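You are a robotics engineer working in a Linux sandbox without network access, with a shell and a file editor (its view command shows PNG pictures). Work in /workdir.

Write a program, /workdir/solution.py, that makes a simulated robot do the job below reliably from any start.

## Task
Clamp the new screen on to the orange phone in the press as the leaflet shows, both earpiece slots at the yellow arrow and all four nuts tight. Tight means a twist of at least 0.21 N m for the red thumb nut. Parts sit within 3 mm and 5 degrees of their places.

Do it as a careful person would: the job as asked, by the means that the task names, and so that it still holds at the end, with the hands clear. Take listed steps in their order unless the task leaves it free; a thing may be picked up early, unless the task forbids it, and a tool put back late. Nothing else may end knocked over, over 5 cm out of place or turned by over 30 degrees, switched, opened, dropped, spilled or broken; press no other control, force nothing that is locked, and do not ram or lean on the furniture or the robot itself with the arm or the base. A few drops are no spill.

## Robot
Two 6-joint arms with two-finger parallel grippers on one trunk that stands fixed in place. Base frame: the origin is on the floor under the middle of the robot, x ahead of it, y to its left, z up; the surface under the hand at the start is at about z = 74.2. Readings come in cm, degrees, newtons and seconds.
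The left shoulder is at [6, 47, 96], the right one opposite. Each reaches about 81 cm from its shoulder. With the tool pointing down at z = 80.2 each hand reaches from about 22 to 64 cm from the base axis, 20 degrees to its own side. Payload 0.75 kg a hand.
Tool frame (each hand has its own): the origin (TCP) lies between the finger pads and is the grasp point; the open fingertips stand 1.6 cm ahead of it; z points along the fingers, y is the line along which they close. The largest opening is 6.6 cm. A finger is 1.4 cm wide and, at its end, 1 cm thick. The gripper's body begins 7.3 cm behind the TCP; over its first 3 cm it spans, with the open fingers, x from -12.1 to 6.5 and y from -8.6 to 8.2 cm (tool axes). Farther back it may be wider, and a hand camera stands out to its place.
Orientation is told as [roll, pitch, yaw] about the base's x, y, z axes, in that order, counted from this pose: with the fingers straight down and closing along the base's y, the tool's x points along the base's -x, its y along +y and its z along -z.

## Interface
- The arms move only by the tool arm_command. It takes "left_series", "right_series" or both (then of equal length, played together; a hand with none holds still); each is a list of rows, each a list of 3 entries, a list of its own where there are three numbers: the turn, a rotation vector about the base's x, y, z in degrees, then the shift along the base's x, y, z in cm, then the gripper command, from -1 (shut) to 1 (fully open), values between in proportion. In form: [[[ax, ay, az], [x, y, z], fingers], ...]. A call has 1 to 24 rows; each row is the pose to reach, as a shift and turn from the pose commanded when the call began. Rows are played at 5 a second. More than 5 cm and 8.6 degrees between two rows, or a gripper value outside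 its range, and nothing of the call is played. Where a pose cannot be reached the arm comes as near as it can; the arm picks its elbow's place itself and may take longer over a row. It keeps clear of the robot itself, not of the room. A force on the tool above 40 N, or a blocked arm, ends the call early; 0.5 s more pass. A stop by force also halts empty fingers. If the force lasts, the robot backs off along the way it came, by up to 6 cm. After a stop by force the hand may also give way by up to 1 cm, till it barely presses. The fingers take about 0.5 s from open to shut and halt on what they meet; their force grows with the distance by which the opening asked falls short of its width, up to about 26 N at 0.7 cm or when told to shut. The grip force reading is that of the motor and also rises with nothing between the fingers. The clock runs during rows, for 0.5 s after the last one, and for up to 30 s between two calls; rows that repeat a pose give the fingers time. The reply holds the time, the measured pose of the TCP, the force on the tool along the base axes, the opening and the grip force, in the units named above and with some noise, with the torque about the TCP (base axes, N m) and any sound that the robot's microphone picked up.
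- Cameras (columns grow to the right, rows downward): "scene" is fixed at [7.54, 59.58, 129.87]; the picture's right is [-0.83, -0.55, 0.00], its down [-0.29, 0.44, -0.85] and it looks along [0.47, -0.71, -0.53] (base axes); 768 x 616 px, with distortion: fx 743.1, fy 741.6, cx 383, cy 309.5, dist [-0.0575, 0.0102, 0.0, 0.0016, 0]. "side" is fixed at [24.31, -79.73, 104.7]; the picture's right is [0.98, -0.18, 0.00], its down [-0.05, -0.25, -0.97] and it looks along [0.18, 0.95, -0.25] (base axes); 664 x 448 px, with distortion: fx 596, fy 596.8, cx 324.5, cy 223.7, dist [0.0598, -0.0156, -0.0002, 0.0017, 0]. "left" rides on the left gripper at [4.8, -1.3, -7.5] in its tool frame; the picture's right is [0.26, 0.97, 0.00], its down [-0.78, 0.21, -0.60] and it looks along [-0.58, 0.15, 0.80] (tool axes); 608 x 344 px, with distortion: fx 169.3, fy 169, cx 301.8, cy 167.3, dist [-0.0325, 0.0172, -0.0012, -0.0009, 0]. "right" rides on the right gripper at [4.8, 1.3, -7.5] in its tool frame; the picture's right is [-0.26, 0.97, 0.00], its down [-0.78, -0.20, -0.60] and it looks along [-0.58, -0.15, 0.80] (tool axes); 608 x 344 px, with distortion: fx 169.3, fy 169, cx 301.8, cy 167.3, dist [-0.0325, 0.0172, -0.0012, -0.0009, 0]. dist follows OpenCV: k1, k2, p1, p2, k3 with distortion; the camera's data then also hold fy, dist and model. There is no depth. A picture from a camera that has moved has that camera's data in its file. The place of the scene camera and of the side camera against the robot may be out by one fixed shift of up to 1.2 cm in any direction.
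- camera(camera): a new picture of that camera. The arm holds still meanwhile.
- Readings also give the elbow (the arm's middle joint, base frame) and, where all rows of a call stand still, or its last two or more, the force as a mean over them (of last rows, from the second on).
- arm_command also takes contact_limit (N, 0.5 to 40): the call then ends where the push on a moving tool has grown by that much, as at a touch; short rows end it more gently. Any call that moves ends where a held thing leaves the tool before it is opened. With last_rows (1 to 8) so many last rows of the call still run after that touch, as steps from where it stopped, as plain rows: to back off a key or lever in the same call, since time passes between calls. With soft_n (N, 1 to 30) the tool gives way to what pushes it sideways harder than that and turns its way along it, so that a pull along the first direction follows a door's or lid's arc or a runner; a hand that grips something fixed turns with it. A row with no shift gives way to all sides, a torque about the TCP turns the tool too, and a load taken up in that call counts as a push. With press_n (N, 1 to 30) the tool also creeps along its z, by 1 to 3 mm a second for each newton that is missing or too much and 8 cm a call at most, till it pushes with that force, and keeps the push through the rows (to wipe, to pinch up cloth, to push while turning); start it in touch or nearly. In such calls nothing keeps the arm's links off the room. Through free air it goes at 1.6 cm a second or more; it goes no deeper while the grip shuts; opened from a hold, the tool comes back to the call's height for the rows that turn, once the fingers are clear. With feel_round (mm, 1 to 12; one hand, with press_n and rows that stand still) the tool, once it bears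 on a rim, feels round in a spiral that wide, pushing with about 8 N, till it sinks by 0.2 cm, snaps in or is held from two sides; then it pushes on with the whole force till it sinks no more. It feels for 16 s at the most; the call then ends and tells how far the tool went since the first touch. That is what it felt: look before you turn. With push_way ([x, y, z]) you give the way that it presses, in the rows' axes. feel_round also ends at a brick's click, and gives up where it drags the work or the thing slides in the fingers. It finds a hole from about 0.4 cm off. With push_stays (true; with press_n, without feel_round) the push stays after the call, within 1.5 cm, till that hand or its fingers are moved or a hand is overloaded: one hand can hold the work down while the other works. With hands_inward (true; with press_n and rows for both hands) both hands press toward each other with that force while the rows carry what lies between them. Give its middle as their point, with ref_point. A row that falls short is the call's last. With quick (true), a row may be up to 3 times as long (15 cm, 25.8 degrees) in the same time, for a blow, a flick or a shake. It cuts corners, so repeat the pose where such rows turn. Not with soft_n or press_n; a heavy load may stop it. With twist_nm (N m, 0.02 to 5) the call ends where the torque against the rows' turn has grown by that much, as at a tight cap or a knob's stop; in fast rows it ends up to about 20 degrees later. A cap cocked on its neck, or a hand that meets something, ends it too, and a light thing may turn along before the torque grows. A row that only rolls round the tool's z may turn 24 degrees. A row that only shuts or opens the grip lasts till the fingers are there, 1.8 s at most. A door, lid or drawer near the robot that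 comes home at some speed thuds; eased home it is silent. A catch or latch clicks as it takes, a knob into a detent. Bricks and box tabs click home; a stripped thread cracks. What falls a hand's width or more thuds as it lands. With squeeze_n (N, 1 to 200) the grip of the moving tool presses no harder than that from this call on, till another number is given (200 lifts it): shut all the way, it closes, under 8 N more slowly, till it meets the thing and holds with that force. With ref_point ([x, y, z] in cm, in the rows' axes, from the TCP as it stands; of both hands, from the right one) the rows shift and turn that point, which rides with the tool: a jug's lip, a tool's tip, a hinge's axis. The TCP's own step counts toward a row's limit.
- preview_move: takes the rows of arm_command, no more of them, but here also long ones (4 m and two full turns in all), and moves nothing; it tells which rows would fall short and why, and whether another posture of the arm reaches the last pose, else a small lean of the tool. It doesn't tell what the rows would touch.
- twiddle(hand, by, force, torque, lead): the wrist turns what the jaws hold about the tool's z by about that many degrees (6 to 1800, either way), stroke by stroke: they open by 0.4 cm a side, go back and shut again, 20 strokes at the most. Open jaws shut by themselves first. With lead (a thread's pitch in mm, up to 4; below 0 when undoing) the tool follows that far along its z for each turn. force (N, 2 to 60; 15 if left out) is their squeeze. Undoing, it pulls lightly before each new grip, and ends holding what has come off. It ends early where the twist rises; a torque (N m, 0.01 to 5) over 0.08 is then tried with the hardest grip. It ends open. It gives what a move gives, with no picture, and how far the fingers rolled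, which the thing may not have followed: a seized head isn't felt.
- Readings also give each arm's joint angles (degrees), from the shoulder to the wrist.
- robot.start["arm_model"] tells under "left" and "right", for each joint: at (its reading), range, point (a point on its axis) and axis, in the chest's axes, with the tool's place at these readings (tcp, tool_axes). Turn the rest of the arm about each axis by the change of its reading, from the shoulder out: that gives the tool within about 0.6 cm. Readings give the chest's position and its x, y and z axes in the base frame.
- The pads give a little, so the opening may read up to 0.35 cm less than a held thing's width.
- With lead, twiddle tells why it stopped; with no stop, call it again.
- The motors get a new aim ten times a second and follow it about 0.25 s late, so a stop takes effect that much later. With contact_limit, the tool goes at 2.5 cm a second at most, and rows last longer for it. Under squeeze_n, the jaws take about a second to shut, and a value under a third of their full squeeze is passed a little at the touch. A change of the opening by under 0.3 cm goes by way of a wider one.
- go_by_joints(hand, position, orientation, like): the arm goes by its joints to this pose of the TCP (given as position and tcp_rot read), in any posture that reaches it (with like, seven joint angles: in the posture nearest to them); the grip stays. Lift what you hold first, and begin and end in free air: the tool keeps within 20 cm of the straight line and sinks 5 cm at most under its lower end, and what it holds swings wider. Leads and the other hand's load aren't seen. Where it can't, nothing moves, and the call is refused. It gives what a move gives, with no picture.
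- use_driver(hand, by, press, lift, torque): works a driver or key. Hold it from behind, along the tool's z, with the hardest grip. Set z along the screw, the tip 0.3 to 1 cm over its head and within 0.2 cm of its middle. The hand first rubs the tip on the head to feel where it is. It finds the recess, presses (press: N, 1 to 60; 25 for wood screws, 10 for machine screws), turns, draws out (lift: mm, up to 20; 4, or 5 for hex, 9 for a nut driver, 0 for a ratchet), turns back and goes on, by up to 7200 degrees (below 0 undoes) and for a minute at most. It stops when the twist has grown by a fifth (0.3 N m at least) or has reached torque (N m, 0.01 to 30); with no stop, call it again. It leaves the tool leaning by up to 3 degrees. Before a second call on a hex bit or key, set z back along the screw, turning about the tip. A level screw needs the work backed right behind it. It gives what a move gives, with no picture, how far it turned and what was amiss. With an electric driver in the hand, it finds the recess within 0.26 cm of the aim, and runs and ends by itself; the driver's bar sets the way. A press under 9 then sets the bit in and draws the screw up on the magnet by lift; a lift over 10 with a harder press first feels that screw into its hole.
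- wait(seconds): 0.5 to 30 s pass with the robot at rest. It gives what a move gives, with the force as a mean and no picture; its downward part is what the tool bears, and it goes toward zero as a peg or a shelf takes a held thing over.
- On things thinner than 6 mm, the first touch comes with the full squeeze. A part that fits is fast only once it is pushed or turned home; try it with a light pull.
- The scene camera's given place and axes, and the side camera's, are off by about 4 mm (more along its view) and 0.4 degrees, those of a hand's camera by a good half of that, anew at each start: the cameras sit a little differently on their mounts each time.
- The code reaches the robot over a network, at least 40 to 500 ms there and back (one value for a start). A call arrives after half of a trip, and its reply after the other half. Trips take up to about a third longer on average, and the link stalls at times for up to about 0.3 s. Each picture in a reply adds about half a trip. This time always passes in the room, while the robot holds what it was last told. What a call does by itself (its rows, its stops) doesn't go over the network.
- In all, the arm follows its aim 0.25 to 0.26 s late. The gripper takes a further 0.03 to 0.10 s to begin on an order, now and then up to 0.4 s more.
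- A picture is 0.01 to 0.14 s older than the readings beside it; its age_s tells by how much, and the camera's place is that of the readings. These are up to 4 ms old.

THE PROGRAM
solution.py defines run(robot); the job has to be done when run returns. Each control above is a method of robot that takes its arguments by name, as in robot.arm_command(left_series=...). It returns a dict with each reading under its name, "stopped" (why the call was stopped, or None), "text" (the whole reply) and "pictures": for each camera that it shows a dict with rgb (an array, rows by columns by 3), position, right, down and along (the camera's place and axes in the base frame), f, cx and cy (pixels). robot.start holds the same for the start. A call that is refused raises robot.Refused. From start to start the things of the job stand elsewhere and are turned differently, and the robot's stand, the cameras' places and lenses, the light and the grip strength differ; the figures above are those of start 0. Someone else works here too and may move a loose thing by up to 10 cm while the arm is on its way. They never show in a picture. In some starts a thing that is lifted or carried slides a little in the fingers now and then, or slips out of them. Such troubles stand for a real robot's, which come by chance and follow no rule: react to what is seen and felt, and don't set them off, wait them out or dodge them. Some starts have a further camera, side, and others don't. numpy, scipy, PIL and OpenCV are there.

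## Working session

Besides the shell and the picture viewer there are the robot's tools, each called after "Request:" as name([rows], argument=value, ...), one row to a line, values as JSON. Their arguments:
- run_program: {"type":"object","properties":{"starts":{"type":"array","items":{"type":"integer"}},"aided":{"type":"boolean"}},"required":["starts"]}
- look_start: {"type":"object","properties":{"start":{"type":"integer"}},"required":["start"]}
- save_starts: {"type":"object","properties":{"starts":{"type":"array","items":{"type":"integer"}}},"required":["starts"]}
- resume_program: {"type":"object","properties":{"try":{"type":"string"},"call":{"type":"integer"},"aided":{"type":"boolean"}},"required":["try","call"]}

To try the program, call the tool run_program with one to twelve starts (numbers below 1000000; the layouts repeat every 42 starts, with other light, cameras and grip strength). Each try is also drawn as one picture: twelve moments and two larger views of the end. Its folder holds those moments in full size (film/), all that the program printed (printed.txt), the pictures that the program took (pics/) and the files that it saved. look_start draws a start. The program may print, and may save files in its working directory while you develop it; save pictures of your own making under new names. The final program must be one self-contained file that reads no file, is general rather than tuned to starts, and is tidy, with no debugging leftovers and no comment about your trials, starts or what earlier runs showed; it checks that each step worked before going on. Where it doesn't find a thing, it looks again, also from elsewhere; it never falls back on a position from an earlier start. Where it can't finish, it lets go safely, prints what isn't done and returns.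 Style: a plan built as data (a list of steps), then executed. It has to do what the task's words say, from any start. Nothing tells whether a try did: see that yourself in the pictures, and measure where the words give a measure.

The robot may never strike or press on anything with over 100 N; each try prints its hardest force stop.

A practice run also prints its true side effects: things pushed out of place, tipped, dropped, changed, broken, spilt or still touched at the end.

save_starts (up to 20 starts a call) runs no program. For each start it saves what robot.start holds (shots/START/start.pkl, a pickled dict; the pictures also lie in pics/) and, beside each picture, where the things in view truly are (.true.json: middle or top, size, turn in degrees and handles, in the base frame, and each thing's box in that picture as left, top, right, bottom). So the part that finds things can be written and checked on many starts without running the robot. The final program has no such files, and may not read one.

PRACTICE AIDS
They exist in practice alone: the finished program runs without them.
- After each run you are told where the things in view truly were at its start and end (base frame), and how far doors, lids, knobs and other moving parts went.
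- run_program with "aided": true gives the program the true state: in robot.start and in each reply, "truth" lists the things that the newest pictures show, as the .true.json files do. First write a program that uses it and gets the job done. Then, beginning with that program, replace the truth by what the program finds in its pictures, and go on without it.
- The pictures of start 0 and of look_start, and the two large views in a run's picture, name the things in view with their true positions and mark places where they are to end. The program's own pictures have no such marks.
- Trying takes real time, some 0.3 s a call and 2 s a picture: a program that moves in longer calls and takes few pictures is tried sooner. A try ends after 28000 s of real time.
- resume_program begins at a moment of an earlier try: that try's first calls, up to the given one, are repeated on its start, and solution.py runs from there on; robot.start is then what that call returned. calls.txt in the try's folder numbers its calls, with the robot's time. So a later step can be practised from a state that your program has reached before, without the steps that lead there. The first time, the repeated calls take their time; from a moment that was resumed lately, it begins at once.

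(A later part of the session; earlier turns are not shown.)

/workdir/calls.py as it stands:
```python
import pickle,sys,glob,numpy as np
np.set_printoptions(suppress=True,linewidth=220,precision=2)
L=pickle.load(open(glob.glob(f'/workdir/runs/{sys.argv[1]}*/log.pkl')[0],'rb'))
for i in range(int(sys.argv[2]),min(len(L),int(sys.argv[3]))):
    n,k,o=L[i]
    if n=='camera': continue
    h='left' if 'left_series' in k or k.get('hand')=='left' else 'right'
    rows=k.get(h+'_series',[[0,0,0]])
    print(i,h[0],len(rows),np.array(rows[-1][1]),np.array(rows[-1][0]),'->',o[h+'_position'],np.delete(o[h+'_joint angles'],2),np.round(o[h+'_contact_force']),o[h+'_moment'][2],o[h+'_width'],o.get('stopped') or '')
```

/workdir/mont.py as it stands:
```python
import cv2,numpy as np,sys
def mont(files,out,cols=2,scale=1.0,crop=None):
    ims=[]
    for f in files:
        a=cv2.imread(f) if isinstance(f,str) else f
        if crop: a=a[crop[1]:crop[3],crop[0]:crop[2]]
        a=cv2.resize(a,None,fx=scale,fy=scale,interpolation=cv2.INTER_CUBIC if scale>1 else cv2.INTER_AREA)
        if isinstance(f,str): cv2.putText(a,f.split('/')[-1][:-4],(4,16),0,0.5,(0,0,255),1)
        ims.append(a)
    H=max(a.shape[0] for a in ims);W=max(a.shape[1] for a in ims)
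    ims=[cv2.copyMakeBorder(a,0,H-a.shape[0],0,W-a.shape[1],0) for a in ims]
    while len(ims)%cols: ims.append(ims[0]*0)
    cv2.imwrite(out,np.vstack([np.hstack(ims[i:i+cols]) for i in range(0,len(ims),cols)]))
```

View /workdir/v.png

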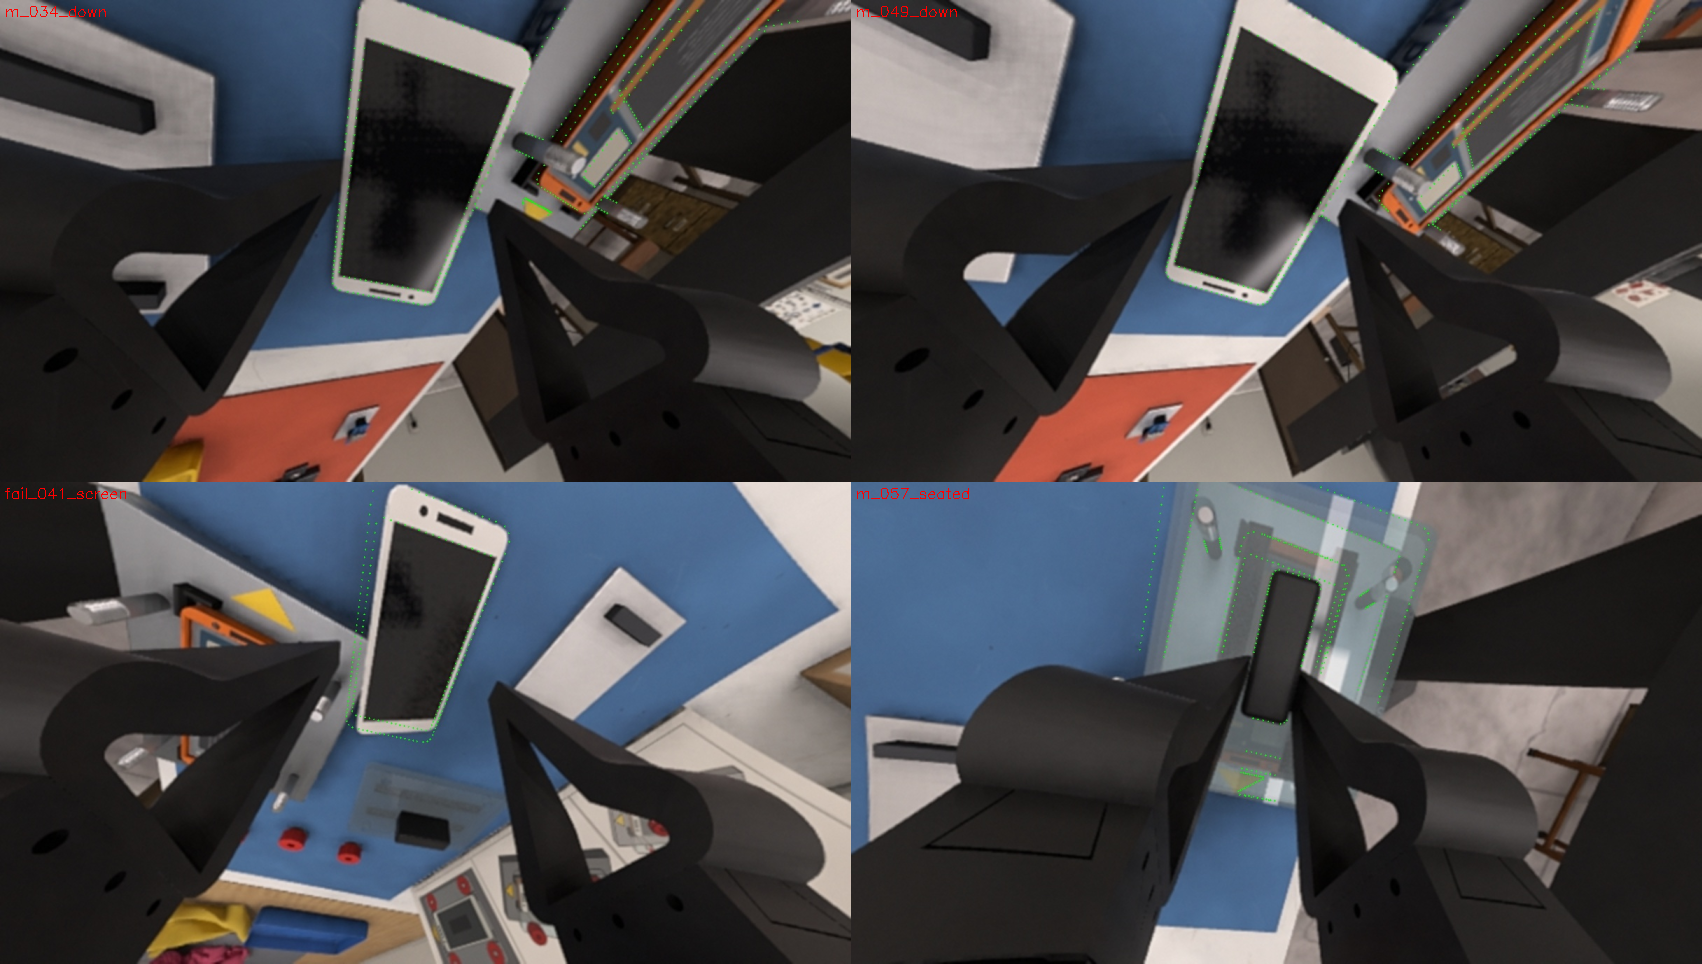

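```bash
cd /workdir && W=170 ./lg 028_start1 | sed -n '/STEP screw a nut on to stud 1/,/STEP level/p' | sed 's/  */ /g' | grep -v 'twist\|align\| hover \| seated '; for s in 1 4 6 7; do W=130 ./sm 028_start$s 'REGAIN'; done
```

```text
CHECKPOINT 4 call 188 STEP screw a nut on to stud 1 t=379
#188 t=379 route nut 1 [43.7 -3.33 74.22] yaw 0 cost 1.47 left lean 20 skew [0. 0. 0.] w 2.65
#195 t=390 down nut 1 miss [ 0.07 -0.2 0.07 -0.29 -0.33 3.92] w 4.37 Fz 4.40 tips [0.46 0.48] z -0.00 tilt 0.0
#198 t=395 lifted nut 1 miss [ 0.09 -0.33 0.22 -0.39 -0.92 4.77] w 2.66 Fz -6.80 tips [0.6 0.64] z 1.92 tilt 0.4
#227 t=439 left nut 1 miss [0. 0. 0. 0. 0. 0.] w 3.54 Fz -6.80 tips [4.44 4.5 ] in press [ 5.11 4.43 4.37 0.24 -0.45 -89.82]
#227 t=439 stroke left lean 0 sweep 335.00
CHECKPOINT 5 call 272 STEP screw a nut on to stud 2 t=540
#272 t=540 route nut 2 [43.49 -4.09 74.22] yaw 4 cost 1.01 left lean 15 skew [0. 0. 0.] w 2.65
 v82 left nut 2 FAIL 0.00 0/50 0.00
#274 t=544 TROUBLE screw a nut on to stud 2 : the nut 2 is not where it was
 v83 left nut 1 FAIL 0.09 5/57 0.00
#278 t=550 route nut 4 [49.77 -1.87 74.21] yaw -5 cost 1.48 left lean -25 skew [0. 0. 0.] w 2.65
 v84 left nut 2 FAIL 0.56 20/50 0.00
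 v85 left nut 4 FAIL 0.00 0/50 0.00
#283 t=569 TROUBLE screw a nut on to stud 2 : the nut 4 is not where it was
#287 t=575 route nut 2 [ 40.35 -10.57 73.97] yaw -1 cost 1.78 left lean 30 skew [0. 0. 0.] w 2.65
#296 t=597 down nut 2 miss [-0.16 -0.26 -0.07 -0.11 0.11 -0.17] w 4.39 Fz 4.30 tips [0.33 0.32] z -0.22 tilt 0.0
#299 t=601 lifted nut 2 miss [ 0.09 -0.27 -0.16 0.15 0.67 -0.03] w 2.69 Fz -8.10 tips [0.26 0.23] z 1.36 tilt 0.8
#312 t=623 left nut 2 miss [0. 0. 0. 0. 0. 0.] w 3.54 Fz -7.80 tips [3.86 3.77] in press [ -5.05 -4.42 4.48 -0.16 0.31 -15.34]
#312 t=623 stroke left lean 0 sweep 335.00
 v95 left plate FAIL 0.12 9/78 0.00
 v95 left nut 1 FAIL 0.08 4/56 0.00
 v95 left nut 2 FAIL 0.04 2/50 0.00
 v95 left nut 2 FAIL 0.06 3/50 0.00
#316 t=631 TROUBLE screw a nut on to stud 2 : the nut 2 is not where it was
 v96 left press FAIL 0.49 68/394 0.00
 v96 REGAIN False 0.57 245/589 [0. 0. 0.]
#320 t=637 stroke left lean 0 sweep 335.00
 v98 left nut 2 FAIL 0.64 31/50 0.00
 v100 left press FAIL 0.14 8/386 0.00
 v100 REGAIN True 0.77 212/527 [-0.7 -0.05 -4.04]
CHECKPOINT 6 call 352 STEP screw a nut on to stud 3 t=738
#352 t=738 route nut 4 [54.24 -9.23 74.19] yaw 3 cost 1.53 right lean 25 skew [0. 0. 0.] w 2.65
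#368 t=767 down nut 4 miss [ 0.23 0.17 0.35 0.39 -0.4 -0.61] w 4.41 Fz -5.70 tips [0.74 0.77] z 0.02 tilt 0.0
#371 t=771 lifted nut 4 miss [ 0.32 -0.02 0.44 0.26 -0.19 -0.09] w 2.66 Fz -7.20 tips [0.83 0.84] z 2.30 tilt 1.1
 v110 right nut 1 FAIL 0.42 21/50 0.00
 v110 right nut 2 FAIL 0.18 9/50 0.00
 v111 right nut 1 FAIL 0.58 30/50 0.00
 v111 right nut 2 FAIL 0.29 15/50 0.00
 v112 right nut 1 FAIL 0.58 26/50 0.00
 v112 right nut 2 FAIL 0.17 7/50 0.00
 v113 right nut 1 FAIL 0.57 29/50 0.00
 v113 right nut 2 FAIL 0.53 28/50 0.00
#384 t=794 left nut 4 miss [0. 0. 0. 0. 0. 0.] w 3.51 Fz -6.40 tips [4.33 4.33] in press [ -5.09 4.41 4.36 -0.81 0.51 149.04]
#384 t=794 stroke left lean 0 sweep 335.00
CHECKPOINT 7 call 424 STEP screw a nut on to stud 4 t=894
#424 t=894 route nut 3 [56.62 -1.97 74.21] yaw 4 cost 3.35 left lean -40 skew [0. 0. 0.] w 2.65
#437 t=914 down nut 3 miss [ 0.25 -0.18 0.45 -0.08 -0.36 -0.33] w 4.36 Fz -2.50 tips [0.86 0.85] z 0.02 tilt 0.1
#440 t=918 lifted nut 3 miss [ 0.33 -0.34 0.6 -0.55 -0.52 -0.87] w 2.50 Fz -7.60 tips [1. 1.] z 2.00 tilt 0.3
 v126 left plate FAIL 0.63 24/78 0.00
#445 t=930 TROUBLE screw a nut on to stud 4 : the nut 3 hangs too low in the fingers
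 v127 left nut 2 FAIL 0.49 30/60 0.00
#448 t=936 TROUBLE recover : the nut 3 hangs too low in the fingers
#448 t=936 route nut 3 [50.13 27.86 76.46] yaw -105 cost 0.04 left lean 0 skew [0. 0. 0.] w 2.65
 v128 left nut 3 FAIL 0.00 0/50 0.00
 v128 left nut 3 FAIL 0.06 3/50 0.00
#451 t=941 TROUBLE screw a nut on to stud 4 : the nut 3 is not where it was
#455 t=947 route nut 3 [53.35 28.97 74.33] yaw 1 cost 0.21 left lean 0 skew [0. 0. 0.] w 2.65
#463 t=972 down nut 3 miss [-0.25 -0.16 -0.03 0.09 -0.14 -0.55] w 4.40 Fz 2.60 tips [0.29 0.28] z 0.25 tilt 17.1
#466 t=977 lifted nut 3 miss [-0.26 -0.15 -0.13 0.66 -0.25 -0.89] w 2.52 Fz -6.50 tips [0.19 0.16] z 2.10 tilt 18.8
#476 t=991 left nut 3 miss [0. 0. 0. 0. 0. 0.] w 3.51 Fz -7.00 tips [3.55 3.47] in press [ 4.98 -4.51 4.51 -0.25 0.3 -105.17]
#476 t=991 stroke left lean 0 sweep 335.00
CHECKPOINT 8 call 508 STEP level the plate t=1077
#0 0s #17 44s #43 87s #149 291s #188 379s #272 540s #352 738s #424 894s #508 1077s #557 1164s  fails 37
#56 t=111 TROUBLE lay the screen on the phone : the screen cannot be seated as it is held
#81 t=155 TROUBLE lay the screen on the phone : the left arm was stopped: stopped in row 11 (left hand): the held thing left the t
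#98 t=190 TROUBLE lay the screen on the phone : the fingers did not get round the screen
#113 t=214 TROUBLE lay the screen on the phone : the screen is not in the hand
#121 t=234 TROUBLE lay the screen on the phone : the screen is not where it was
#145 t=286 TROUBLE lay the screen on the phone : the screen is not in the hand
#274 t=544 TROUBLE screw a nut on to stud 2 : the nut 2 is not where it was
#283 t=569 TROUBLE screw a nut on to stud 2 : the nut 4 is not where it was
#316 t=631 TROUBLE screw a nut on to stud 2 : the nut 2 is not where it was
 v96 REGAIN False 0.57 245/589 [0. 0. 0.]
 v100 REGAIN True 0.77 212/527 [-0.7 -0.05 -4.04]
#445 t=930 TROUBLE screw a nut on to stud 4 : the nut 3 hangs too low in the fingers
#448 t=936 TROUBLE recover : the nut 3 hangs too low in the fingers
#451 t=941 TROUBLE screw a nut on to stud 4 : the nut 3 is not where it was
 v156 REGAIN False 0.48 145/642 [0. 0. 0.]
#674 t=1346 TROUBLE tighten the nuts crosswise : the nut 2 is not where it was
CHECK 3 lean 0 0.28:1 0.25:6
CHECK 2 lean 0 0.34:0 0.38:0 0.23:0 0.25:0 0.13:0 0.22:0 0.45:1 0.65:1
CHECK 1 lean 0 0.30:0 0.30:0 0.23:0 0.15:0 0.17:0 0.45:0 0.66:0
CHECK 0 lean 0 0.15:0 0.10:0 0.40:0 0.61:0
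#0 0s #17 46s #44 93s #70 138s #94 182s #154 310s #218 451s #289 611s #356 757s #416 863s  fails 5
CHECK 3 lean 0 0.43:1 0.38:1 0.31:1 0.22:2 0.14:2 0.03:2 0.27:2 0.48:2 0.64:5
CHECK 2 lean 0 0.62:0
CHECK 1 lean 0 0.17:0 0.12:0 0.24:0 0.40:1 0.47:4 0.55:7
CHECK 0 lean 0 0.21:0 0.49:1 0.66:2
#0 0s #17 41s #60 101s #104 165s #126 197s #236 458s #301 586s #389 750s #447 881s #502 970s  fails 13
#20 t=48 TROUBLE lay the phone in the press : the phone is not where it was
#33 t=65 TROUBLE lay the phone in the press : the phone is not in the hand
#71 t=118 TROUBLE lay the screen on the phone : the screen cannot be seated as it is held
#316 t=614 TROUBLE screw a nut on to stud 3 : the press is not where it was
 v88 REGAIN False 0.58 204/654 [0. 0. 0.]
 v89 REGAIN False 0.58 260/680 [0. 0. 0.]
 v90 REGAIN True 0.67 494/736 [-0.01 -0.06 -0.21]
#385 t=745 TROUBLE screw a nut on to stud 3 : the nut 3 is not where it was
CHECK 3 lean 0 0.44:0 0.34:0 0.31:0 0.22:0 0.20:0 0.09:0 -0.06:0 0.20:0 0.41:1 0.51:1 0.50:2 0.35:3
CHECK 2 lean 0 0.48:0 0.46:0 0.39:0 0.37:-1 0.32:-1 0.28:-1 0.19:-1 0.08:-1 0.03:-1 0.33:-1 0.53:0 0.55:0
CHECK 1 lean 0 0.31:0 0.29:0 0.25:0 0.23:1 0.19:1 0.08:1 0.02:1 0.12:1 0.40:1 0.58:3
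CHECK 0 lean -5 0.53:1 0.46:1 0.50:1 0.46:2 0.40:2 0.42:2 0.40:2 0.36:3 0.32:3 0.34:3 0.35:3 0.28:3
#0 0s #17 45s #42 82s #66 122s #91 164s #200 429s #274 578s #359 762s #424 915s #477 1007s  fails 14
CHECK 3 lean 0 0.27:0 0.26:0 0.14:0 0.19:0 0.46:1 0.56:4
CHECK 2 lean 0 0.44:0 0.72:0
CHECK 1 lean 0 0.32:1 0.25:1 0.02:1 0.10:1 0.39:1 0.61:3
CHECK 0 lean -10 0.49:1 0.43:1 0.42:1 0.37:1 0.38:2 0.32:2 0.25:2 0.09:2 0.09:2 0.24:2 0.35:2 0.45:2
```

```bash
cd /workdir && python calls.py 028_start1 355 372 | cut -c1-200; python calls.py 028_start1 427 441 | cut -c1-200; python calls.py 028_start1 196 226 | cut -c1-200;  W=170 ./lg 028_start1 'zzz'| sed -n '/STEP screw a nut on to stud 1/,/STEP screw a nut on to stud 2/p' | sed 's/  */ /g' | grep -v 'twist' | head -50
```

```text
355 r 15 [17.79 14.27 -5.03] [-15.04 -10.09  77.33] -> [47.18, -25.98, 92.16] [ 31.1  18.4  92.9 -10.8  60.2 -73.3] [-10.  -6.  -0.] -0.1 4.41 
356 r 14 [  5.82  16.99 -11.94] [-19.08 -10.18  66.05] -> [53.06, -9.07, 79.83] [  44.1   49.8   65.4  -21.8   47.7 -122.3] [-11. -11.   3.] -0.18 4.41 
358 r 4 [ 0.32 -0.61 -2.23] [ 0.83  1.69 -0.41] -> [53.35, -9.45, 77.86] [  43.1   51.9   65.1  -20.3   46.  -123. ] [-7. -6.  3.] -0.04 4.41 
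360 r 8 [-0.37  0.24 -0.16] [-0.46 -0.16  1.66] -> [53.39, -9.17, 77.94] [  43.2   51.9   65.2  -20.    45.3 -124.5] [3. 2. 3.] -0.15 4.41 
361 r 8 [-0.14 -0.2  -0.13] [-0.27  0.24  0.15] -> [53.15, -9.35, 78.01] [  43.2   51.4   65.9  -19.8   45.4 -124.9] [2. 2. 4.] -0.18 4.41 
362 r 5 [ 0.34  0.19 -1.36] [ 0.29 -0.47 -0.21] -> [53.16, -9.38, 76.09] [  43.2   53.8   65.1  -20.2   44.5 -124.3] [-10. -10.   4.] -0.13 4.41 
363 r 2 [0.5  0.38 1.8 ] [ 1.65 -1.76 -0.09] -> [53.54, -9.02, 76.27] [  43.1   53.8   65.   -20.7   43.1 -123.5] [13. 12. -7.] -0.14 4.41 
365 r 3 [-0.2  -0.03 -0.05] [-0.38  0.57  0.39] -> [53.49, -9.11, 76.41] [  43.1   53.4   65.4  -20.5   43.  -124.1] [14. 14. -8.] 0.14 4.41 
367 r 3 [ 0.07 -0.06 -0.03] [-0.11 -0.22 -0.31] -> [53.42, -9.21, 76.43] [  43.1   53.4   65.4  -20.5   43.4 -124.2] [11.  9. -6.] -0.13 4.41 
369 r 4 [0. 0. 0.] [0. 0. 0.] -> [53.41, -9.29, 76.45] [  43.1   53.3   65.6  -20.7   43.4 -124.2] [ 2.  3. -1.] 0.15 2.66 
370 r 4 [0.04 0.16 2.48] [ 0.42 -0.26  0.66] -> [53.65, -9.06, 78.75] [  43.1   50.9   65.6  -20.1   44.6 -125.2] [12. 11. -7.] 0.15 2.66 
427 l 18 [ 8.84 -5.62 -1.76] [-43.32  15.88  74.53] -> [55.43, -1.28, 80.15] [45.1 58.8 51.7 -5.3 31.7  3.4] [-13.  14.   4.] 0.05 4.36 
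429 l 4 [-0.07  0.03 -2.91] [-0.08 -0.24  0.06] -> [55.42, -1.23, 77.33] [45.1 61.7 51.7 -5.9 28.9  4.1] [-12.  12.   6.] 0.08 4.36 
431 l 4 [ 0.13 -0.13 -1.16] [-0.46 -0.68 -0.02] -> [55.64, -1.33, 76.28] [45.1 63.1 51.5 -6.7 26.6  5. ] [-8.  9.  4.] 0.05 4.36 
432 l 2 [-0.2  -0.48 -0.05] [ 0.01 -0.41 -0.79] -> [55.52, -1.63, 76.1] [45.4 63.4 51.4 -7.2 25.9  5. ] [-11.  12.   5.] 0.03 4.36 
434 l 2 [0.42 0.2  1.62] [-0.7  -0.3   0.69] -> [55.55, -1.41, 75.99] [45.2 63.4 51.3 -6.7 26.5  5. ] [-1.  1. -5.] -0.09 4.36 
436 l 2 [ 0.12 -0.11  0.14] [-0.24 -0.61 -0.36] -> [55.73, -1.49, 76.27] [45.2 63.4 51.  -7.1 26.5  5. ] [-2.  3. -2.] 0.02 4.36 
438 l 4 [0. 0. 0.] [0. 0. 0.] -> [55.82, -1.62, 76.5] [45.2 63.3 51.  -7.  26.   4.8] [ 8. -7.  0.] 0.06 2.5 
439 l 4 [ 0.09 -0.05  2.49] [-0.29 -0.34  0.11] -> [55.91, -1.72, 78.44] [45.2 61.4 51.  -6.3 27.9  4. ] [ 16. -17.  -8.] 0.0 2.5 
196 l 4 [0. 0. 0.] [0. 0. 0.] -> [43.08, -3.41, 76.08] [ 51.4  59.1  53.    9.2  50.8 146.8] [-11.  15.   3.] 0.01 2.66 
197 l 4 [ 0.31 -0.16  3.68] [-0.6  -0.98  0.13] -> [43.12, -3.51, 78.04] [ 51.4  57.1  53.1   9.   52.2 147. ] [ 13. -16.  -7.] 0.01 2.66 
199 l 1 [ 0.19 -0.2   1.71] [-0.4  -0.32  0.18] -> [43.12, -3.53, 79.32] [ 51.5  56.3  52.    8.7  54.6 147.8] [ 1. -1. -7.] 0.04 2.66 
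200 l 16 [-0.38 14.32  4.08] [ 11.38  -1.58 -54.76] -> [42.91, 10.39, 84.54] [40.8 41.  69.6 10.9 70.9 82.6] [ 9. -8. -4.] 0.01 2.66 
201 l 15 [-4.19 11.2   0.64] [ -4.06   9.39 -46.21] -> [38.83, 21.24, 85.93] [32.4 32.1 85.1 12.1 81.2 28. ] [10. -6. -4.] 0.04 2.66 
202 l 4 [-0.52  0.39 -3.87] [ 1.85 -0.13 -0.9 ] -> [38.58, 21.86, 83.13] [32.6 33.6 88.4 10.8 76.1 27.4] [ 2. -0.  3.] 0.02 2.66 
204 l 3 [-0.21 -0.48 -1.52] [-0.54  0.02 -0.04] -> [38.4, 21.39, 81.47] [33.2 35.3 88.9 11.1 73.6 26.9] [ 2. -0.  4.] -0.09 2.66 
206 l 8 [-0.03  0.04  0.18] [-0.12  0.49  0.12] -> [38.22, 21.38, 81.72] [33.1 35.1 88.8 11.6 74.3 26.9] [ 2. -1.  4.] -0.1 2.66 
207 l 8 [ 0.24  0.17 -0.07] [ 0.16 -0.23  0.28] -> [38.57, 21.65, 81.57] [32.7 35.4 88.5 11.3 74.3 26.7] [-4.  3.  2.] 0.01 2.66 
208 l 8 [-0.11 -0.1   0.08] [ 0.07 -0.02  0.11] -> [38.49, 21.5, 81.73] [32.9 35.1 88.7 11.3 74.  27.3] [ 2. -2.  3.] -0.09 2.66 
209 l 4 [-0.03  0.04 -0.82] [-0.02  0.28 -0.17] -> [38.28, 21.57, 81.08] [32.9 35.9 88.8 11.5 73.8 26.8] [-3.  2.  7.] -0.05 2.66 
211 l 2 [ 0.67 -0.06  2.27] [-0.75 -1.39  0.91] -> [38.3, 21.64, 81.93] [32.8 35.  88.7 11.5 75.  27.2] [ 2. -2. -8.] 0.04 2.66 
213 l 8 [-0.61 -0.04 -1.51] [ 0.64  1.16 -0.68] -> [38.45, 21.44, 81.76] [32.9 35.1 88.7 11.5 74.1 27.3] [ 2. -1.  4.] -0.07 2.66 
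214 l 4 [-0.    0.05 -0.86] [ 0.05  0.13 -0.12] -> [38.49, 21.41, 81.07] [32.8 35.9 88.8 11.7 73.3 26.8] [-6.  5.  8.] 0.0 2.66 
216 l 2 [0.74 0.1  2.25] [-0.49 -1.59  0.58] -> [38.54, 21.57, 81.67] [32.8 35.5 88.2 11.2 74.6 27.5] [-0. -1. -7.] 0.08 2.66 
218 l 3 [-0.43  0.06 -2.14] [ 0.14  0.91 -0.32] -> [38.85, 21.43, 81.06] [32.7 36.1 88.2 11.5 73.2 27. ] [-0.  0.  6.] -0.04 2.66 
220 l 2 [ 0.17 -0.14  2.07] [-0.47 -1.09  0.76] -> [38.71, 21.48, 81.78] [32.6 35.2 88.3 11.6 74.2 27.5] [ 7. -5. -6.] 0.05 2.66 
222 l 8 [-0.65  0.13 -1.4 ] [ 0.68  1.92 -0.1 ] -> [38.39, 21.53, 81.59] [32.6 35.1 89.1 12.  73.8 27.4] [ 2. -1.  5.] -0.08 2.66 
223 l 3 [ 0.13  0.13 -0.7 ] [ 0.55 -0.28 -0.27] -> [38.41, 21.67, 81.04] [32.7 35.7 89.2 11.6 73.2 27.3] [-0.  2.  8.] -0.08 2.52 
225 l 1 [0. 0. 0.] [0. 0. 0.] -> [38.41, 21.67, 80.88] [32.7 35.9 89.2 11.6 73.  27.3] [-1.  1.  3.] -0.04 3.54 
CHECKPOINT 4 call 188 STEP screw a nut on to stud 1 t=379
#188 t=379 route nut 1 [43.7 -3.33 74.22] yaw 0 cost 1.47 left lean 20 skew [0. 0. 0.] w 2.65
 v61 left press ok 0.63 60/381 0.23 lead 10.49
 v61 left nut 1 ok 1.00 44/50 0.87
 v61 left nut 2 ok 1.00 49/50 0.03
 v61 left nut 3 ok 0.94 47/50 0.13
 v62 left press ok 0.75 48/368 0.04 lead 10.49
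 v62 left nut 1 ok 0.97 41/50 0.02
 v63 left press ok 0.75 33/361 0.02 lead 10.49
 v63 left nut 1 ok 0.94 47/50 0.03
#195 t=390 down nut 1 miss [ 0.07 -0.2 0.07 -0.29 -0.33 3.92] w 4.37 Fz 4.40 tips [0.46 0.48] z -0.00 tilt 0.0
 v64 left press ok 0.71 36/368 0.04 lead 10.49
 v64 left nut 1 ok 1.00 37/50 0.20
#198 t=395 lifted nut 1 miss [ 0.09 -0.33 0.22 -0.39 -0.92 4.77] w 2.66 Fz -6.80 tips [0.6 0.64] z 1.92 tilt 0.4
 v65 left press ok 0.83 136/394 0.16 lead 11.12
 v65 left nut 1 ok 0.84 32/50 0.08
 v66 left press ok 0.90 138/394 0.05 lead 11.71
 v66 left nut 1 ok 0.96 37/50 0.03
 align [ 0.03 -0.05 0.08] looks 1 moves 3
#208 t=416 hover nut 1 miss [ 0.03 -0.05 0.58 0.02 -0.27 0.16] w 2.66 Fz 3.10 tips [0.7 0.75] in press [ 5.01 4.41 5.16 -0.19 -0.23 -89.84]
 v67 left press ok 0.85 127/395 0.01 lead 12.31
 v67 left nut 1 ok 0.98 38/50 0.01
#210 t=418 seated nut 1 miss [-0.28 -0.05 -0.07 0.18 0.36 -0.22] w 2.66 Fz 6.90 tips [0.7 0.76] in press [ 4.99 4.74 4.51 0.42 0.16 -90.22]
 v68 left press ok 0.84 135/394 0.03 lead 12.93
 v68 left nut 1 ok 0.85 32/50 0.00
#213 t=422 hover nut 1 miss [ 0. -0.05 0.61 -0.06 -0.12 0.1 ] w 2.66 Fz 3.70 tips [0.7 0.76] in press [ 4.99 4.44 5.19 -0.14 -0.05 -89.9 ]
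 v69 left press ok 0.88 135/395 0.04 lead 13.52
 v69 left nut 1 ok 0.92 35/50 0.01
#215 t=424 seated nut 1 miss [-0.08 -0.19 -0.07 -0.26 0.03 0.02] w 2.66 Fz 7.70 tips [0.7 0.76] in press [ 4.84 4.52 4.51 -0.19 0.22 -89.98]
 v70 left press ok 0.85 139/389 0.02 lead 14.13
 v70 left nut 1 ok 0.96 37/50 0.01
#217 t=426 hover nut 1 miss [ 0.02 -0.02 0.52 0.43 0.49 0.34] w 2.66 Fz -6.80 tips [0.71 0.77] in press [ 5.05 4.45 5.1 0.72 0.07 -89.66]
 v71 left press ok 0.85 133/394 0.02 lead 14.73
 v71 left nut 1 ok 0.96 37/50 0.01
#219 t=428 seated nut 1 miss [ 0.31 -0.18 -0.05 -0.12 -0.11 -0.03] w 2.66 Fz 6.00 tips [0.7 0.77] in press [ 4.87 4.13 4.53 -0.18 0. -90.03]
 v72 left press ok 0.84 137/389 0.02 lead 15.35
 v72 left nut 1 ok 0.96 37/50 0.01
#222 t=433 hover nut 1 miss [-0.06 0.01 0.43 -0.21 0.05 -0.02] w 2.66 Fz 4.70 tips [0.71 0.77] in press [ 5.05 4.51 5.01 -0.13 0.2 -90.02]
 v73 left press ok 0.85 136/394 0.02 lead 15.97
 v73 left nut 1 ok 0.86 30/50 0.15
#224 t=434 seated nut 1 miss [ 0.04 0.07 -0.17 0.35 0.4 0.01] w 2.52 Fz 8.50 tips [0.76 0.83] in press [ 5.14 4.44 4.41 0.59 0.06 -89.99]
 v74 left press ok 0.86 165/394 0.07 lead 16.59
 v74 left nut 1 ok 0.94 46/50 0.05
#227 t=439 left nut 1 miss [0. 0. 0. 0. 0. 0.] w 3.54 Fz -6.80 tips [4.44 4.5 ] in press [ 5.11 4.43 4.37 0.24 -0.45 -89.82]
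#227 t=439 stroke left lean 0 sweep 335.00
 v75 left press ok 0.92 124/393 0.14 lead 17.04
 v75 left nut 1 ok 0.91 45/50 0.20
 v76 left press ok 0.93 119/387 0.03 lead 17.37
 v76 left nut 1 ok 0.94 47/50 0.02
 v77 left press ok 0.96 122/384 0.04 lead 17.70
```

```bash
cd /workdir && python calls.py 028_start1 310 322 | cut -c1-200; grep -h "v9[3-9] \|v10[01] " runs/028_start1/log.txt; echo; grep -h "v8[6-9] \|v9[01] " runs/028_start6/log.txt; python -c "
from mont import mont
import glob
d='runs/028_start1/';e='runs/028_start6/'
f=[glob.glob(d+'fail_095_plate*')[0],glob.glob(d+'fail_096*')[0],glob.glob(d+'fail_100*')[0],glob.glob(d+'fail_112_nut2*')[0],glob.glob(e+'fail_088_press*')[0],glob.glob(e+'fail_089_press*')[0]]
mont(f,'v.png',2,0.7)"
```

```text
310 l 1 [0. 0. 0.] [0. 0. 0.] -> [46.82, 11.06, 80.25] [31.4 46.1 73.2 33.1 59.8 83.6] [-12.   7.   2.] 0.13 3.54 
311 l 6 [ 0.18 -0.06  5.08] [-0.53 -0.99 -0.3 ] -> [46.78, 11.08, 83.77] [31.4 43.  71.8 31.5 64.2 86.8] [ 1. -0. -8.] 0.13 3.54 
313 l 1 [-0.03  0.02  1.4 ] [-0.03  0.    0.17] -> [46.82, 11.06, 85.22] [31.4 41.6 71.3 31.1 65.6 87.8] [ 4. -3. -6.] 0.04 4.24 
314 l 14 [ 0.02  0.08 -2.52] [30.49  3.77 55.55] -> [47.06, 11.03, 84.19] [ 41.9  47.1  58.2  -2.   75.8 167. ] [-13.  12.  -0.] -0.03 4.24 
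315 l 3 [ 0.12  0.22 -1.56] [-0.62  0.59  0.02] -> [47.29, 11.04, 82.87] [ 41.5  48.2  58.7  -1.3  73.9 166.7] [-2.  1.  4.] 0.02 4.24 
317 l 1 [0. 0. 0.] [0. 0. 0.] -> [47.28, 11.06, 82.83] [ 41.5  48.2  58.7  -1.3  73.9 166.7] [-1.  1.  3.] 0.01 4.24 
318 l 5 [ 0.25 -0.21  4.43] [-1.08 -1.26  0.11] -> [47.13, 11.16, 85.28] [ 41.5  46.4  57.4  -1.2  77.4 166.7] [ 2. -2. -6.] 0.04 4.24 
319 l 7 [-0.11  0.11  3.99] [ 0.02 -0.02  0.18] -> [47.13, 11.14, 89.24] [ 41.5  44.4  53.3  -1.2  83.4 166.6] [ 1. -1. -6.] 0.05 4.24 
321 l 5 [-0.58  0.11 -7.98] [ 1.42  0.6  -0.94] -> [46.92, 11.12, 83.3] [ 41.9  46.9  60.4  -1.8  73.3 166.8] [ 2. -2.  4.] 0.08 4.24 
   v93 left press ok 0.92 122/381 0.01 lead 19.00
   v93 left nut 2 ok 0.77 24/44 0.03
   v94 left press ok 0.93 140/386 0.04 lead 19.00
   v94 left nut 2 ok 0.91 39/44 0.10
   v95 left press ok 0.70 66/385 0.90 lead 19.00
   v95 left plate FAIL 0.12 9/78 0.00
   v95 left nut 1 FAIL 0.08 4/56 0.00
   v95 left nut 2 FAIL 0.04 2/50 0.00
   v95 left nut 2 FAIL 0.06 3/50 0.00
   v96 left press FAIL 0.49 68/394 0.00
   v96 REGAIN False 0.57 245/589 [0. 0. 0.]
   v96 left plate ok 1.00 78/78 0.76
   v96 left nut 1 ok 0.67 34/50 0.04
   v96 left nut 2 ok 1.00 50/50 0.23
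   v97 left press ok 0.70 69/391 0.12 lead 19.00
   v97 left plate ok 0.99 77/78 0.10
   v97 left nut 1 ok 0.79 43/55 0.02
   v97 left nut 2 ok 0.80 40/50 0.16
   v98 left press ok 0.64 54/385 0.04 lead 19.00
   v98 left plate ok 1.00 78/78 0.05
   v98 left nut 1 ok 0.79 44/57 0.02
   v98 left nut 2 FAIL 0.64 31/50 0.00
   v98 left nut 2 ok 0.74 36/50 0.07
   v99 left press ok 0.74 46/386 0.05 lead 19.00
   v99 left plate ok 0.99 77/78 0.06
   v99 left nut 1 ok 0.75 43/59 0.02
   v99 left nut 2 ok 0.80 39/50 0.05
   v100 left press FAIL 0.14 8/386 0.00
   v100 REGAIN True 0.77 212/527 [-0.7 -0.05 -4.04]
   v100 left plate ok 0.95 74/78 0.04
   v100 left nut 1 ok 0.85 49/59 0.01
   v100 left nut 2 ok 0.76 33/50 0.02
   v101 left press ok 0.62 53/386 0.02 lead 19.00
   v101 left plate ok 1.00 78/78 0.02
   v101 left nut 1 ok 0.75 42/57 0.01
   v101 left nut 2 ok 0.79 39/50 0.02

   v86 right nut 3 ok 0.94 33/50 0.04
   v87 right nut 3 ok 1.00 50/50 0.06
   v88 REGAIN False 0.58 204/654 [0. 0. 0.]
   v89 REGAIN False 0.58 260/680 [0. 0. 0.]
   v90 REGAIN True 0.67 494/736 [-0.01 -0.06 -0.21]
   v91 left press ok 0.97 92/385 0.13 lead 9.90
   v91 left nut 2 ok 0.89 50/57 0.05
   v91 left nut 3 ok 0.94 47/50 0.11
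   v91 left nut 1 ok 0.89 43/50 0.05Traceback (most recent call last):
  File "<string>", line 5, in <module>
    f=[glob.glob(d+'fail_095_plate*')[0],glob.glob(d+'fail_096*')[0],glob.glob(d+'fail_100*')[0],glob.glob(d+'fail_112_nut2*')[0],glob.glob(e+'fail_088_press*')[0],glob.glob(e+'fail_089_press*')[0]]
                                                                                                                                  ~~~~~~~~~~~~~~~~~~~~~~~~~~~~~~^^^
IndexError: list index out of range
```

View /workdir/v.png

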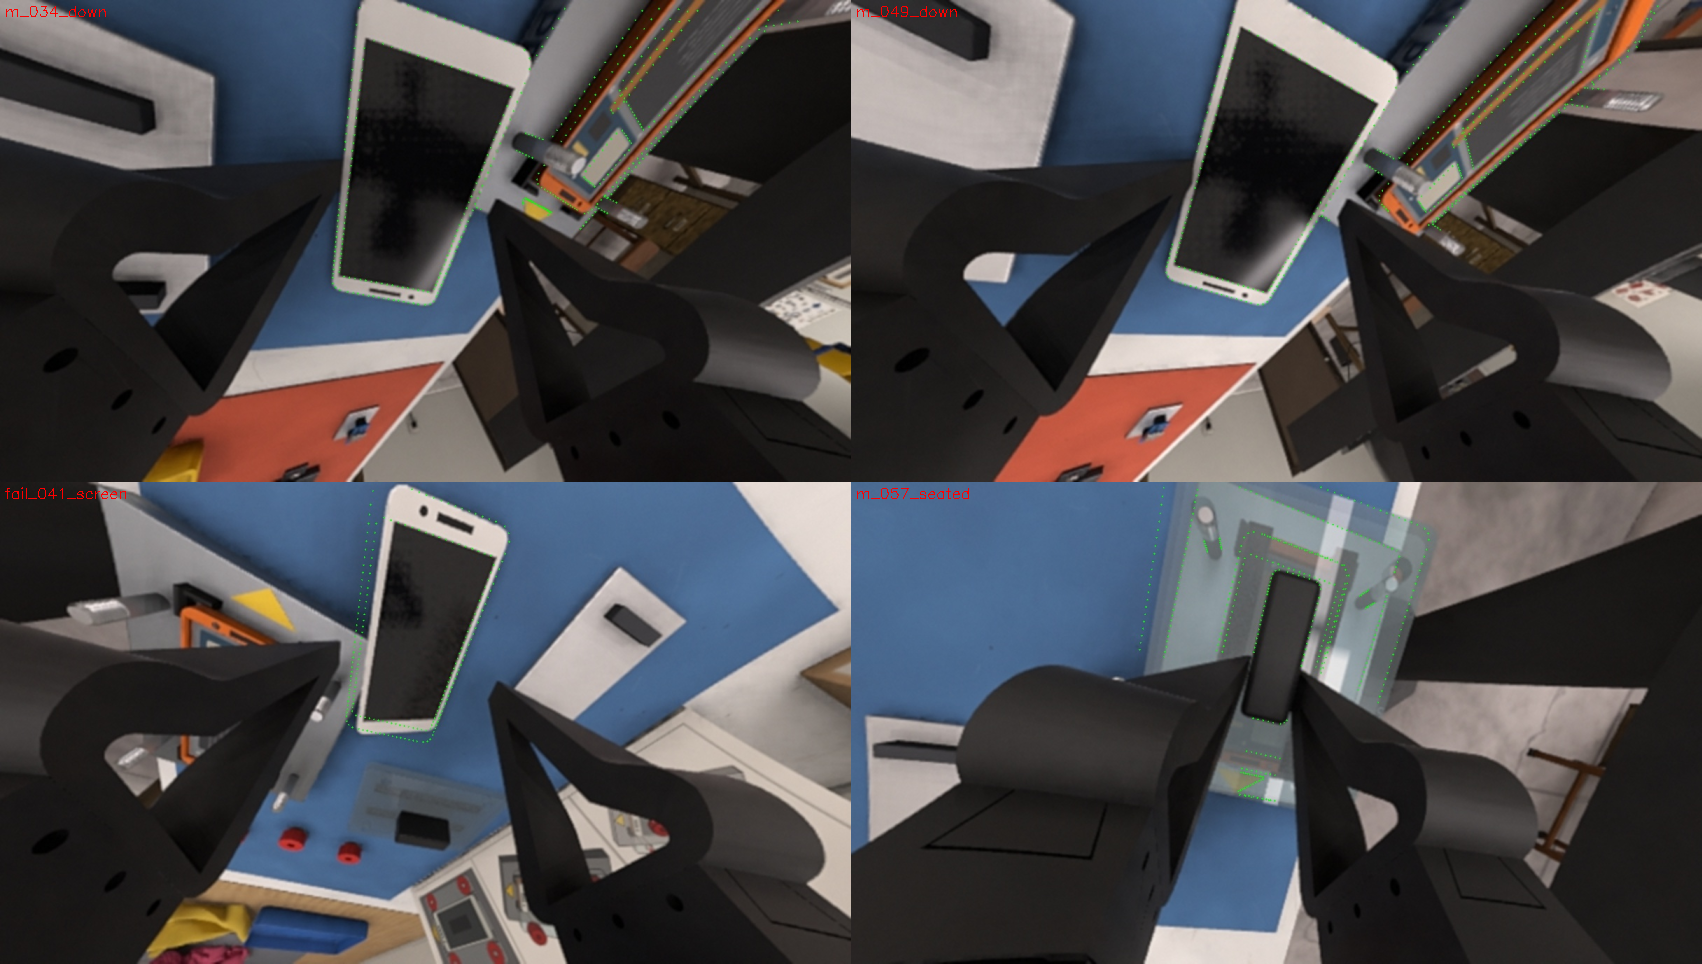

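```bash
cd /workdir && grep -h -B4 -A3 "left the t\|not in the hand\|too low" runs/02[5-8]*/log.txt | grep -v "^   v\|twist\|tight\|align\|CHECKP" | sed 's/  */ /g; s/miss \[[^]]*\]//' | cut -c1-150; grep -c . /dev/null; cat runs/028_start1/calls.txt | sed -n 78,84p; python calls.py 028_start1 76 86 | cut -c1-200; python calls.py 028_start6 28 36 | cut -c1-200
```

```text
#116 t=236 down screen  w 6.60 Fz 8.00 tips [0.09 0.09] z 0.00 tilt 0.1
#119 t=239 lifted screen  w 5.73 Fz -7.10 tips [0.07 0.09] z 1.99 tilt 0.5
#121 t=246 TROUBLE lay the screen on the phone : the left arm was stopped: stopped in row 23 (left hand): the held thing left the tool; the commanded 
#125 t=251 route screen [51.44 16.67 74.96] yaw 113 cost 3.39 relay left lean 0 skew [0. 0. 0.] w 5.75
--
#109 t=214 down screen  w 6.60 Fz 5.70 tips [0.09 0.09] z 0.01 tilt 0.2
#112 t=218 lifted screen  w 5.72 Fz -8.20 tips [0.03 0.09] z 1.98 tilt 1.0
#114 t=221 TROUBLE lay the screen on the phone : the left arm was stopped: stopped in row 1 (left hand): the held thing left the tool; the commanded p
#118 t=226 route screen [50.01 23.44 74.42] yaw 55 cost 1.89 left lean 20 skew [0. 0. 0.] w 5.75
--
#609 t=1079 stroke left lean 0 sweep 335.00
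--
#629 t=1121 lifted nut 2  w 2.54 Fz -24.10 tips [0.27 0.28] z 3.57 tilt 1.0
#632 t=1126 TROUBLE recover : the left arm was stopped: stopped in row 2 (left hand): the held thing left the tool; the commanded pose is now the meas
#632 t=1126 route nut 2 [42.63 14.58 83.45] yaw -48 cost 0.01 left lean 0 skew [0. 0. 0.] w 2.65
--
#649 t=1156 lifted nut 2  w 2.71 Fz -24.90 tips [0.53 0.54] z 3.34 tilt 1.2
#654 t=1166 TROUBLE recover : the nut 2 is not in the hand
#654 t=1166 route nut 2 [48.06 13.84 76.86] yaw -15 cost 0.75 left lean 5 skew [0. 0. 0.] w 2.65
--
#160 t=289 TROUBLE screw a nut on to stud 1 : the left arm was stopped: stopped in row 13 (left hand): the held thing left the tool; the commanded pos
#162 t=291 stroke left lean 0 sweep 335.00
--
#556 t=999 stroke left lean 0 sweep 335.00
--
#76 t=147 down screen  w 6.62 Fz 2.50 tips [0.18 0.14] z 0.05 tilt 0.2
#79 t=151 lifted screen  w 5.68 Fz -7.60 tips [0.16 0.11] z 2.39 tilt 0.3
#81 t=155 TROUBLE lay the screen on the phone : the left arm was stopped: stopped in row 11 (left hand): the held thing left the tool; the commanded p
#85 t=161 route screen [51.11 25.06 75.83] yaw 102 cost 0.17 left lean 5 skew [0. 0. 0.] w 5.75
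--
#111 t=208 down screen  w 6.52 Fz 10.50 tips [0.59 0.64] z 1.07 tilt 20.7
#113 t=214 TROUBLE lay the screen on the phone : the screen is not in the hand
#117 t=219 route screen [51.35 25.08 75.65] yaw 105 cost 0.02 left lean 0 skew [0. 0. 0.] w 5.75
--
#143 t=278 down screen  w 6.47 Fz 14.20 tips [0.52 0.5 ] z 1.05 tilt 22.2
#145 t=286 TROUBLE lay the screen on the phone : the screen is not in the hand
--
#445 t=930 TROUBLE screw a nut on to stud 4 : the nut 3 hangs too low in the fingers
#448 t=936 TROUBLE recover : the nut 3 hangs too low in the fingers
#448 t=936 route nut 3 [50.13 27.86 76.46] yaw -105 cost 0.04 left lean 0 skew [0. 0. 0.] w 2.65
--
#31 t=62 down phone  w 6.58 Fz 6.20 tips [ 0.01 -0. ] z 0.00 tilt 0.1
#33 t=65 TROUBLE lay the phone in the press : the phone is not in the hand
#37 t=71 route phone [37.02 24.54 74.2 ] yaw -70 cost 0.07 left lean 0 skew [0. 0. 0.] w 5.75
0
78 150.8 s arm_command
79 151.1 s camera
80 152.5 s arm_command
81 155.4 s arm_command
82 156.8 s arm_command
83 158.6 s arm_command
84 160.8 s arm_command
77 l 4 [0. 0. 0.] [0. 0. 0.] -> [51.72, 32.28, 75.93] [ 18.4  42.2  85.5  -1.6  53.2 -84.6] [-7.  2.  3.] -0.03 5.68 
78 l 4 [ 0.93 -0.29  3.91] [-0.68 -2.21  0.06] -> [52.02, 32.19, 78.21] [ 18.4  39.9  84.6  -1.5  56.  -84.9] [ 0.  0. -8.] -0.08 5.68 
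80 l 1 [ 0.28 -0.12  1.65] [-0.13 -0.49  0.  ] -> [52.41, 32.08, 79.8] [ 18.4  38.6  83.6  -1.5  57.9 -84.9] [ 1. -0. -8.] -0.03 5.68 
81 l 13 [ -9.85 -16.08   3.06] [-0.36 -0.2   8.05] -> [45.87, 19.88, 82.87] [ 35.1  34.8  84.   -2.3  61.5 -61.3] [-5.  3. -0.] 0.07 2.74 stopped in row 11 (left hand): the held thing left the tool; t
82 l 1 [ 0.4  -0.28  1.26] [-0.95 -1.35 -0.  ] -> [46.15, 19.69, 83.15] [ 35.   34.8  83.3  -2.2  61.7 -61.3] [ 0. -1. -5.] -0.08 3.95 
83 l 5 [ 0.39 -0.25  3.67] [-0.7  -1.09  0.12] -> [46.54, 19.4, 86.65] [ 35.1  31.8  81.3  -2.2  65.3 -61.4] [ 0. -0. -6.] 0.02 3.95 
84 l 7 [-0.12  0.11  3.99] [ 0.04 -0.03  0.17] -> [46.54, 19.38, 90.6] [ 35.1  29.1  77.9  -2.2  71.3 -61.4] [ 1. -1. -7.] 0.01 3.95 
29 l 3 [ 0.14  0.09 -0.82] [ 0.11 -0.14 -0.96] -> [36.03, 25.3, 75.82] [ 35.9  28.6 113.7  -0.2  40.4 -35.3] [-6.  4.  7.] 0.11 6.57 
30 l 2 [ 0.51 -0.02 -0.1 ] [-0.64 -1.01  0.9 ] -> [36.59, 25.25, 75.76] [ 35.5  28.7 113.6  -0.3  38.9 -35.1] [-4.  1.  6.] 0.05 6.58 
32 l 4 [0. 0. 0.] [0. 0. 0.] -> [36.65, 25.19, 75.74] [ 35.6  28.7 113.7  -0.6  38.7 -34.9] [ 1. -1. 10.] 0.07 5.76 
33 l 4 [ 0.71 -0.5   3.42] [-1.24 -1.77  0.02] -> [36.93, 25.08, 78.16] [ 35.5  25.1 113.6  -0.4  41.5 -35.1] [-1.  2. -7.] -0.1 3.07 
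34 l 1 [0. 0. 0.] [0. 0. 0.] -> [36.97, 25.16, 78.16] [ 35.5  25.1 113.5  -0.8  41.6 -34.6] [ 1. -1.  0.] 0.05 4.22 
35 l 5 [-0.09  0.07  2.53] [0.08 0.08 0.02] -> [36.98, 25.13, 80.68] [ 35.5  21.7 112.9  -0.7  45.7 -34.8] [ 1. -0. -7.] -0.09 4.22 
```

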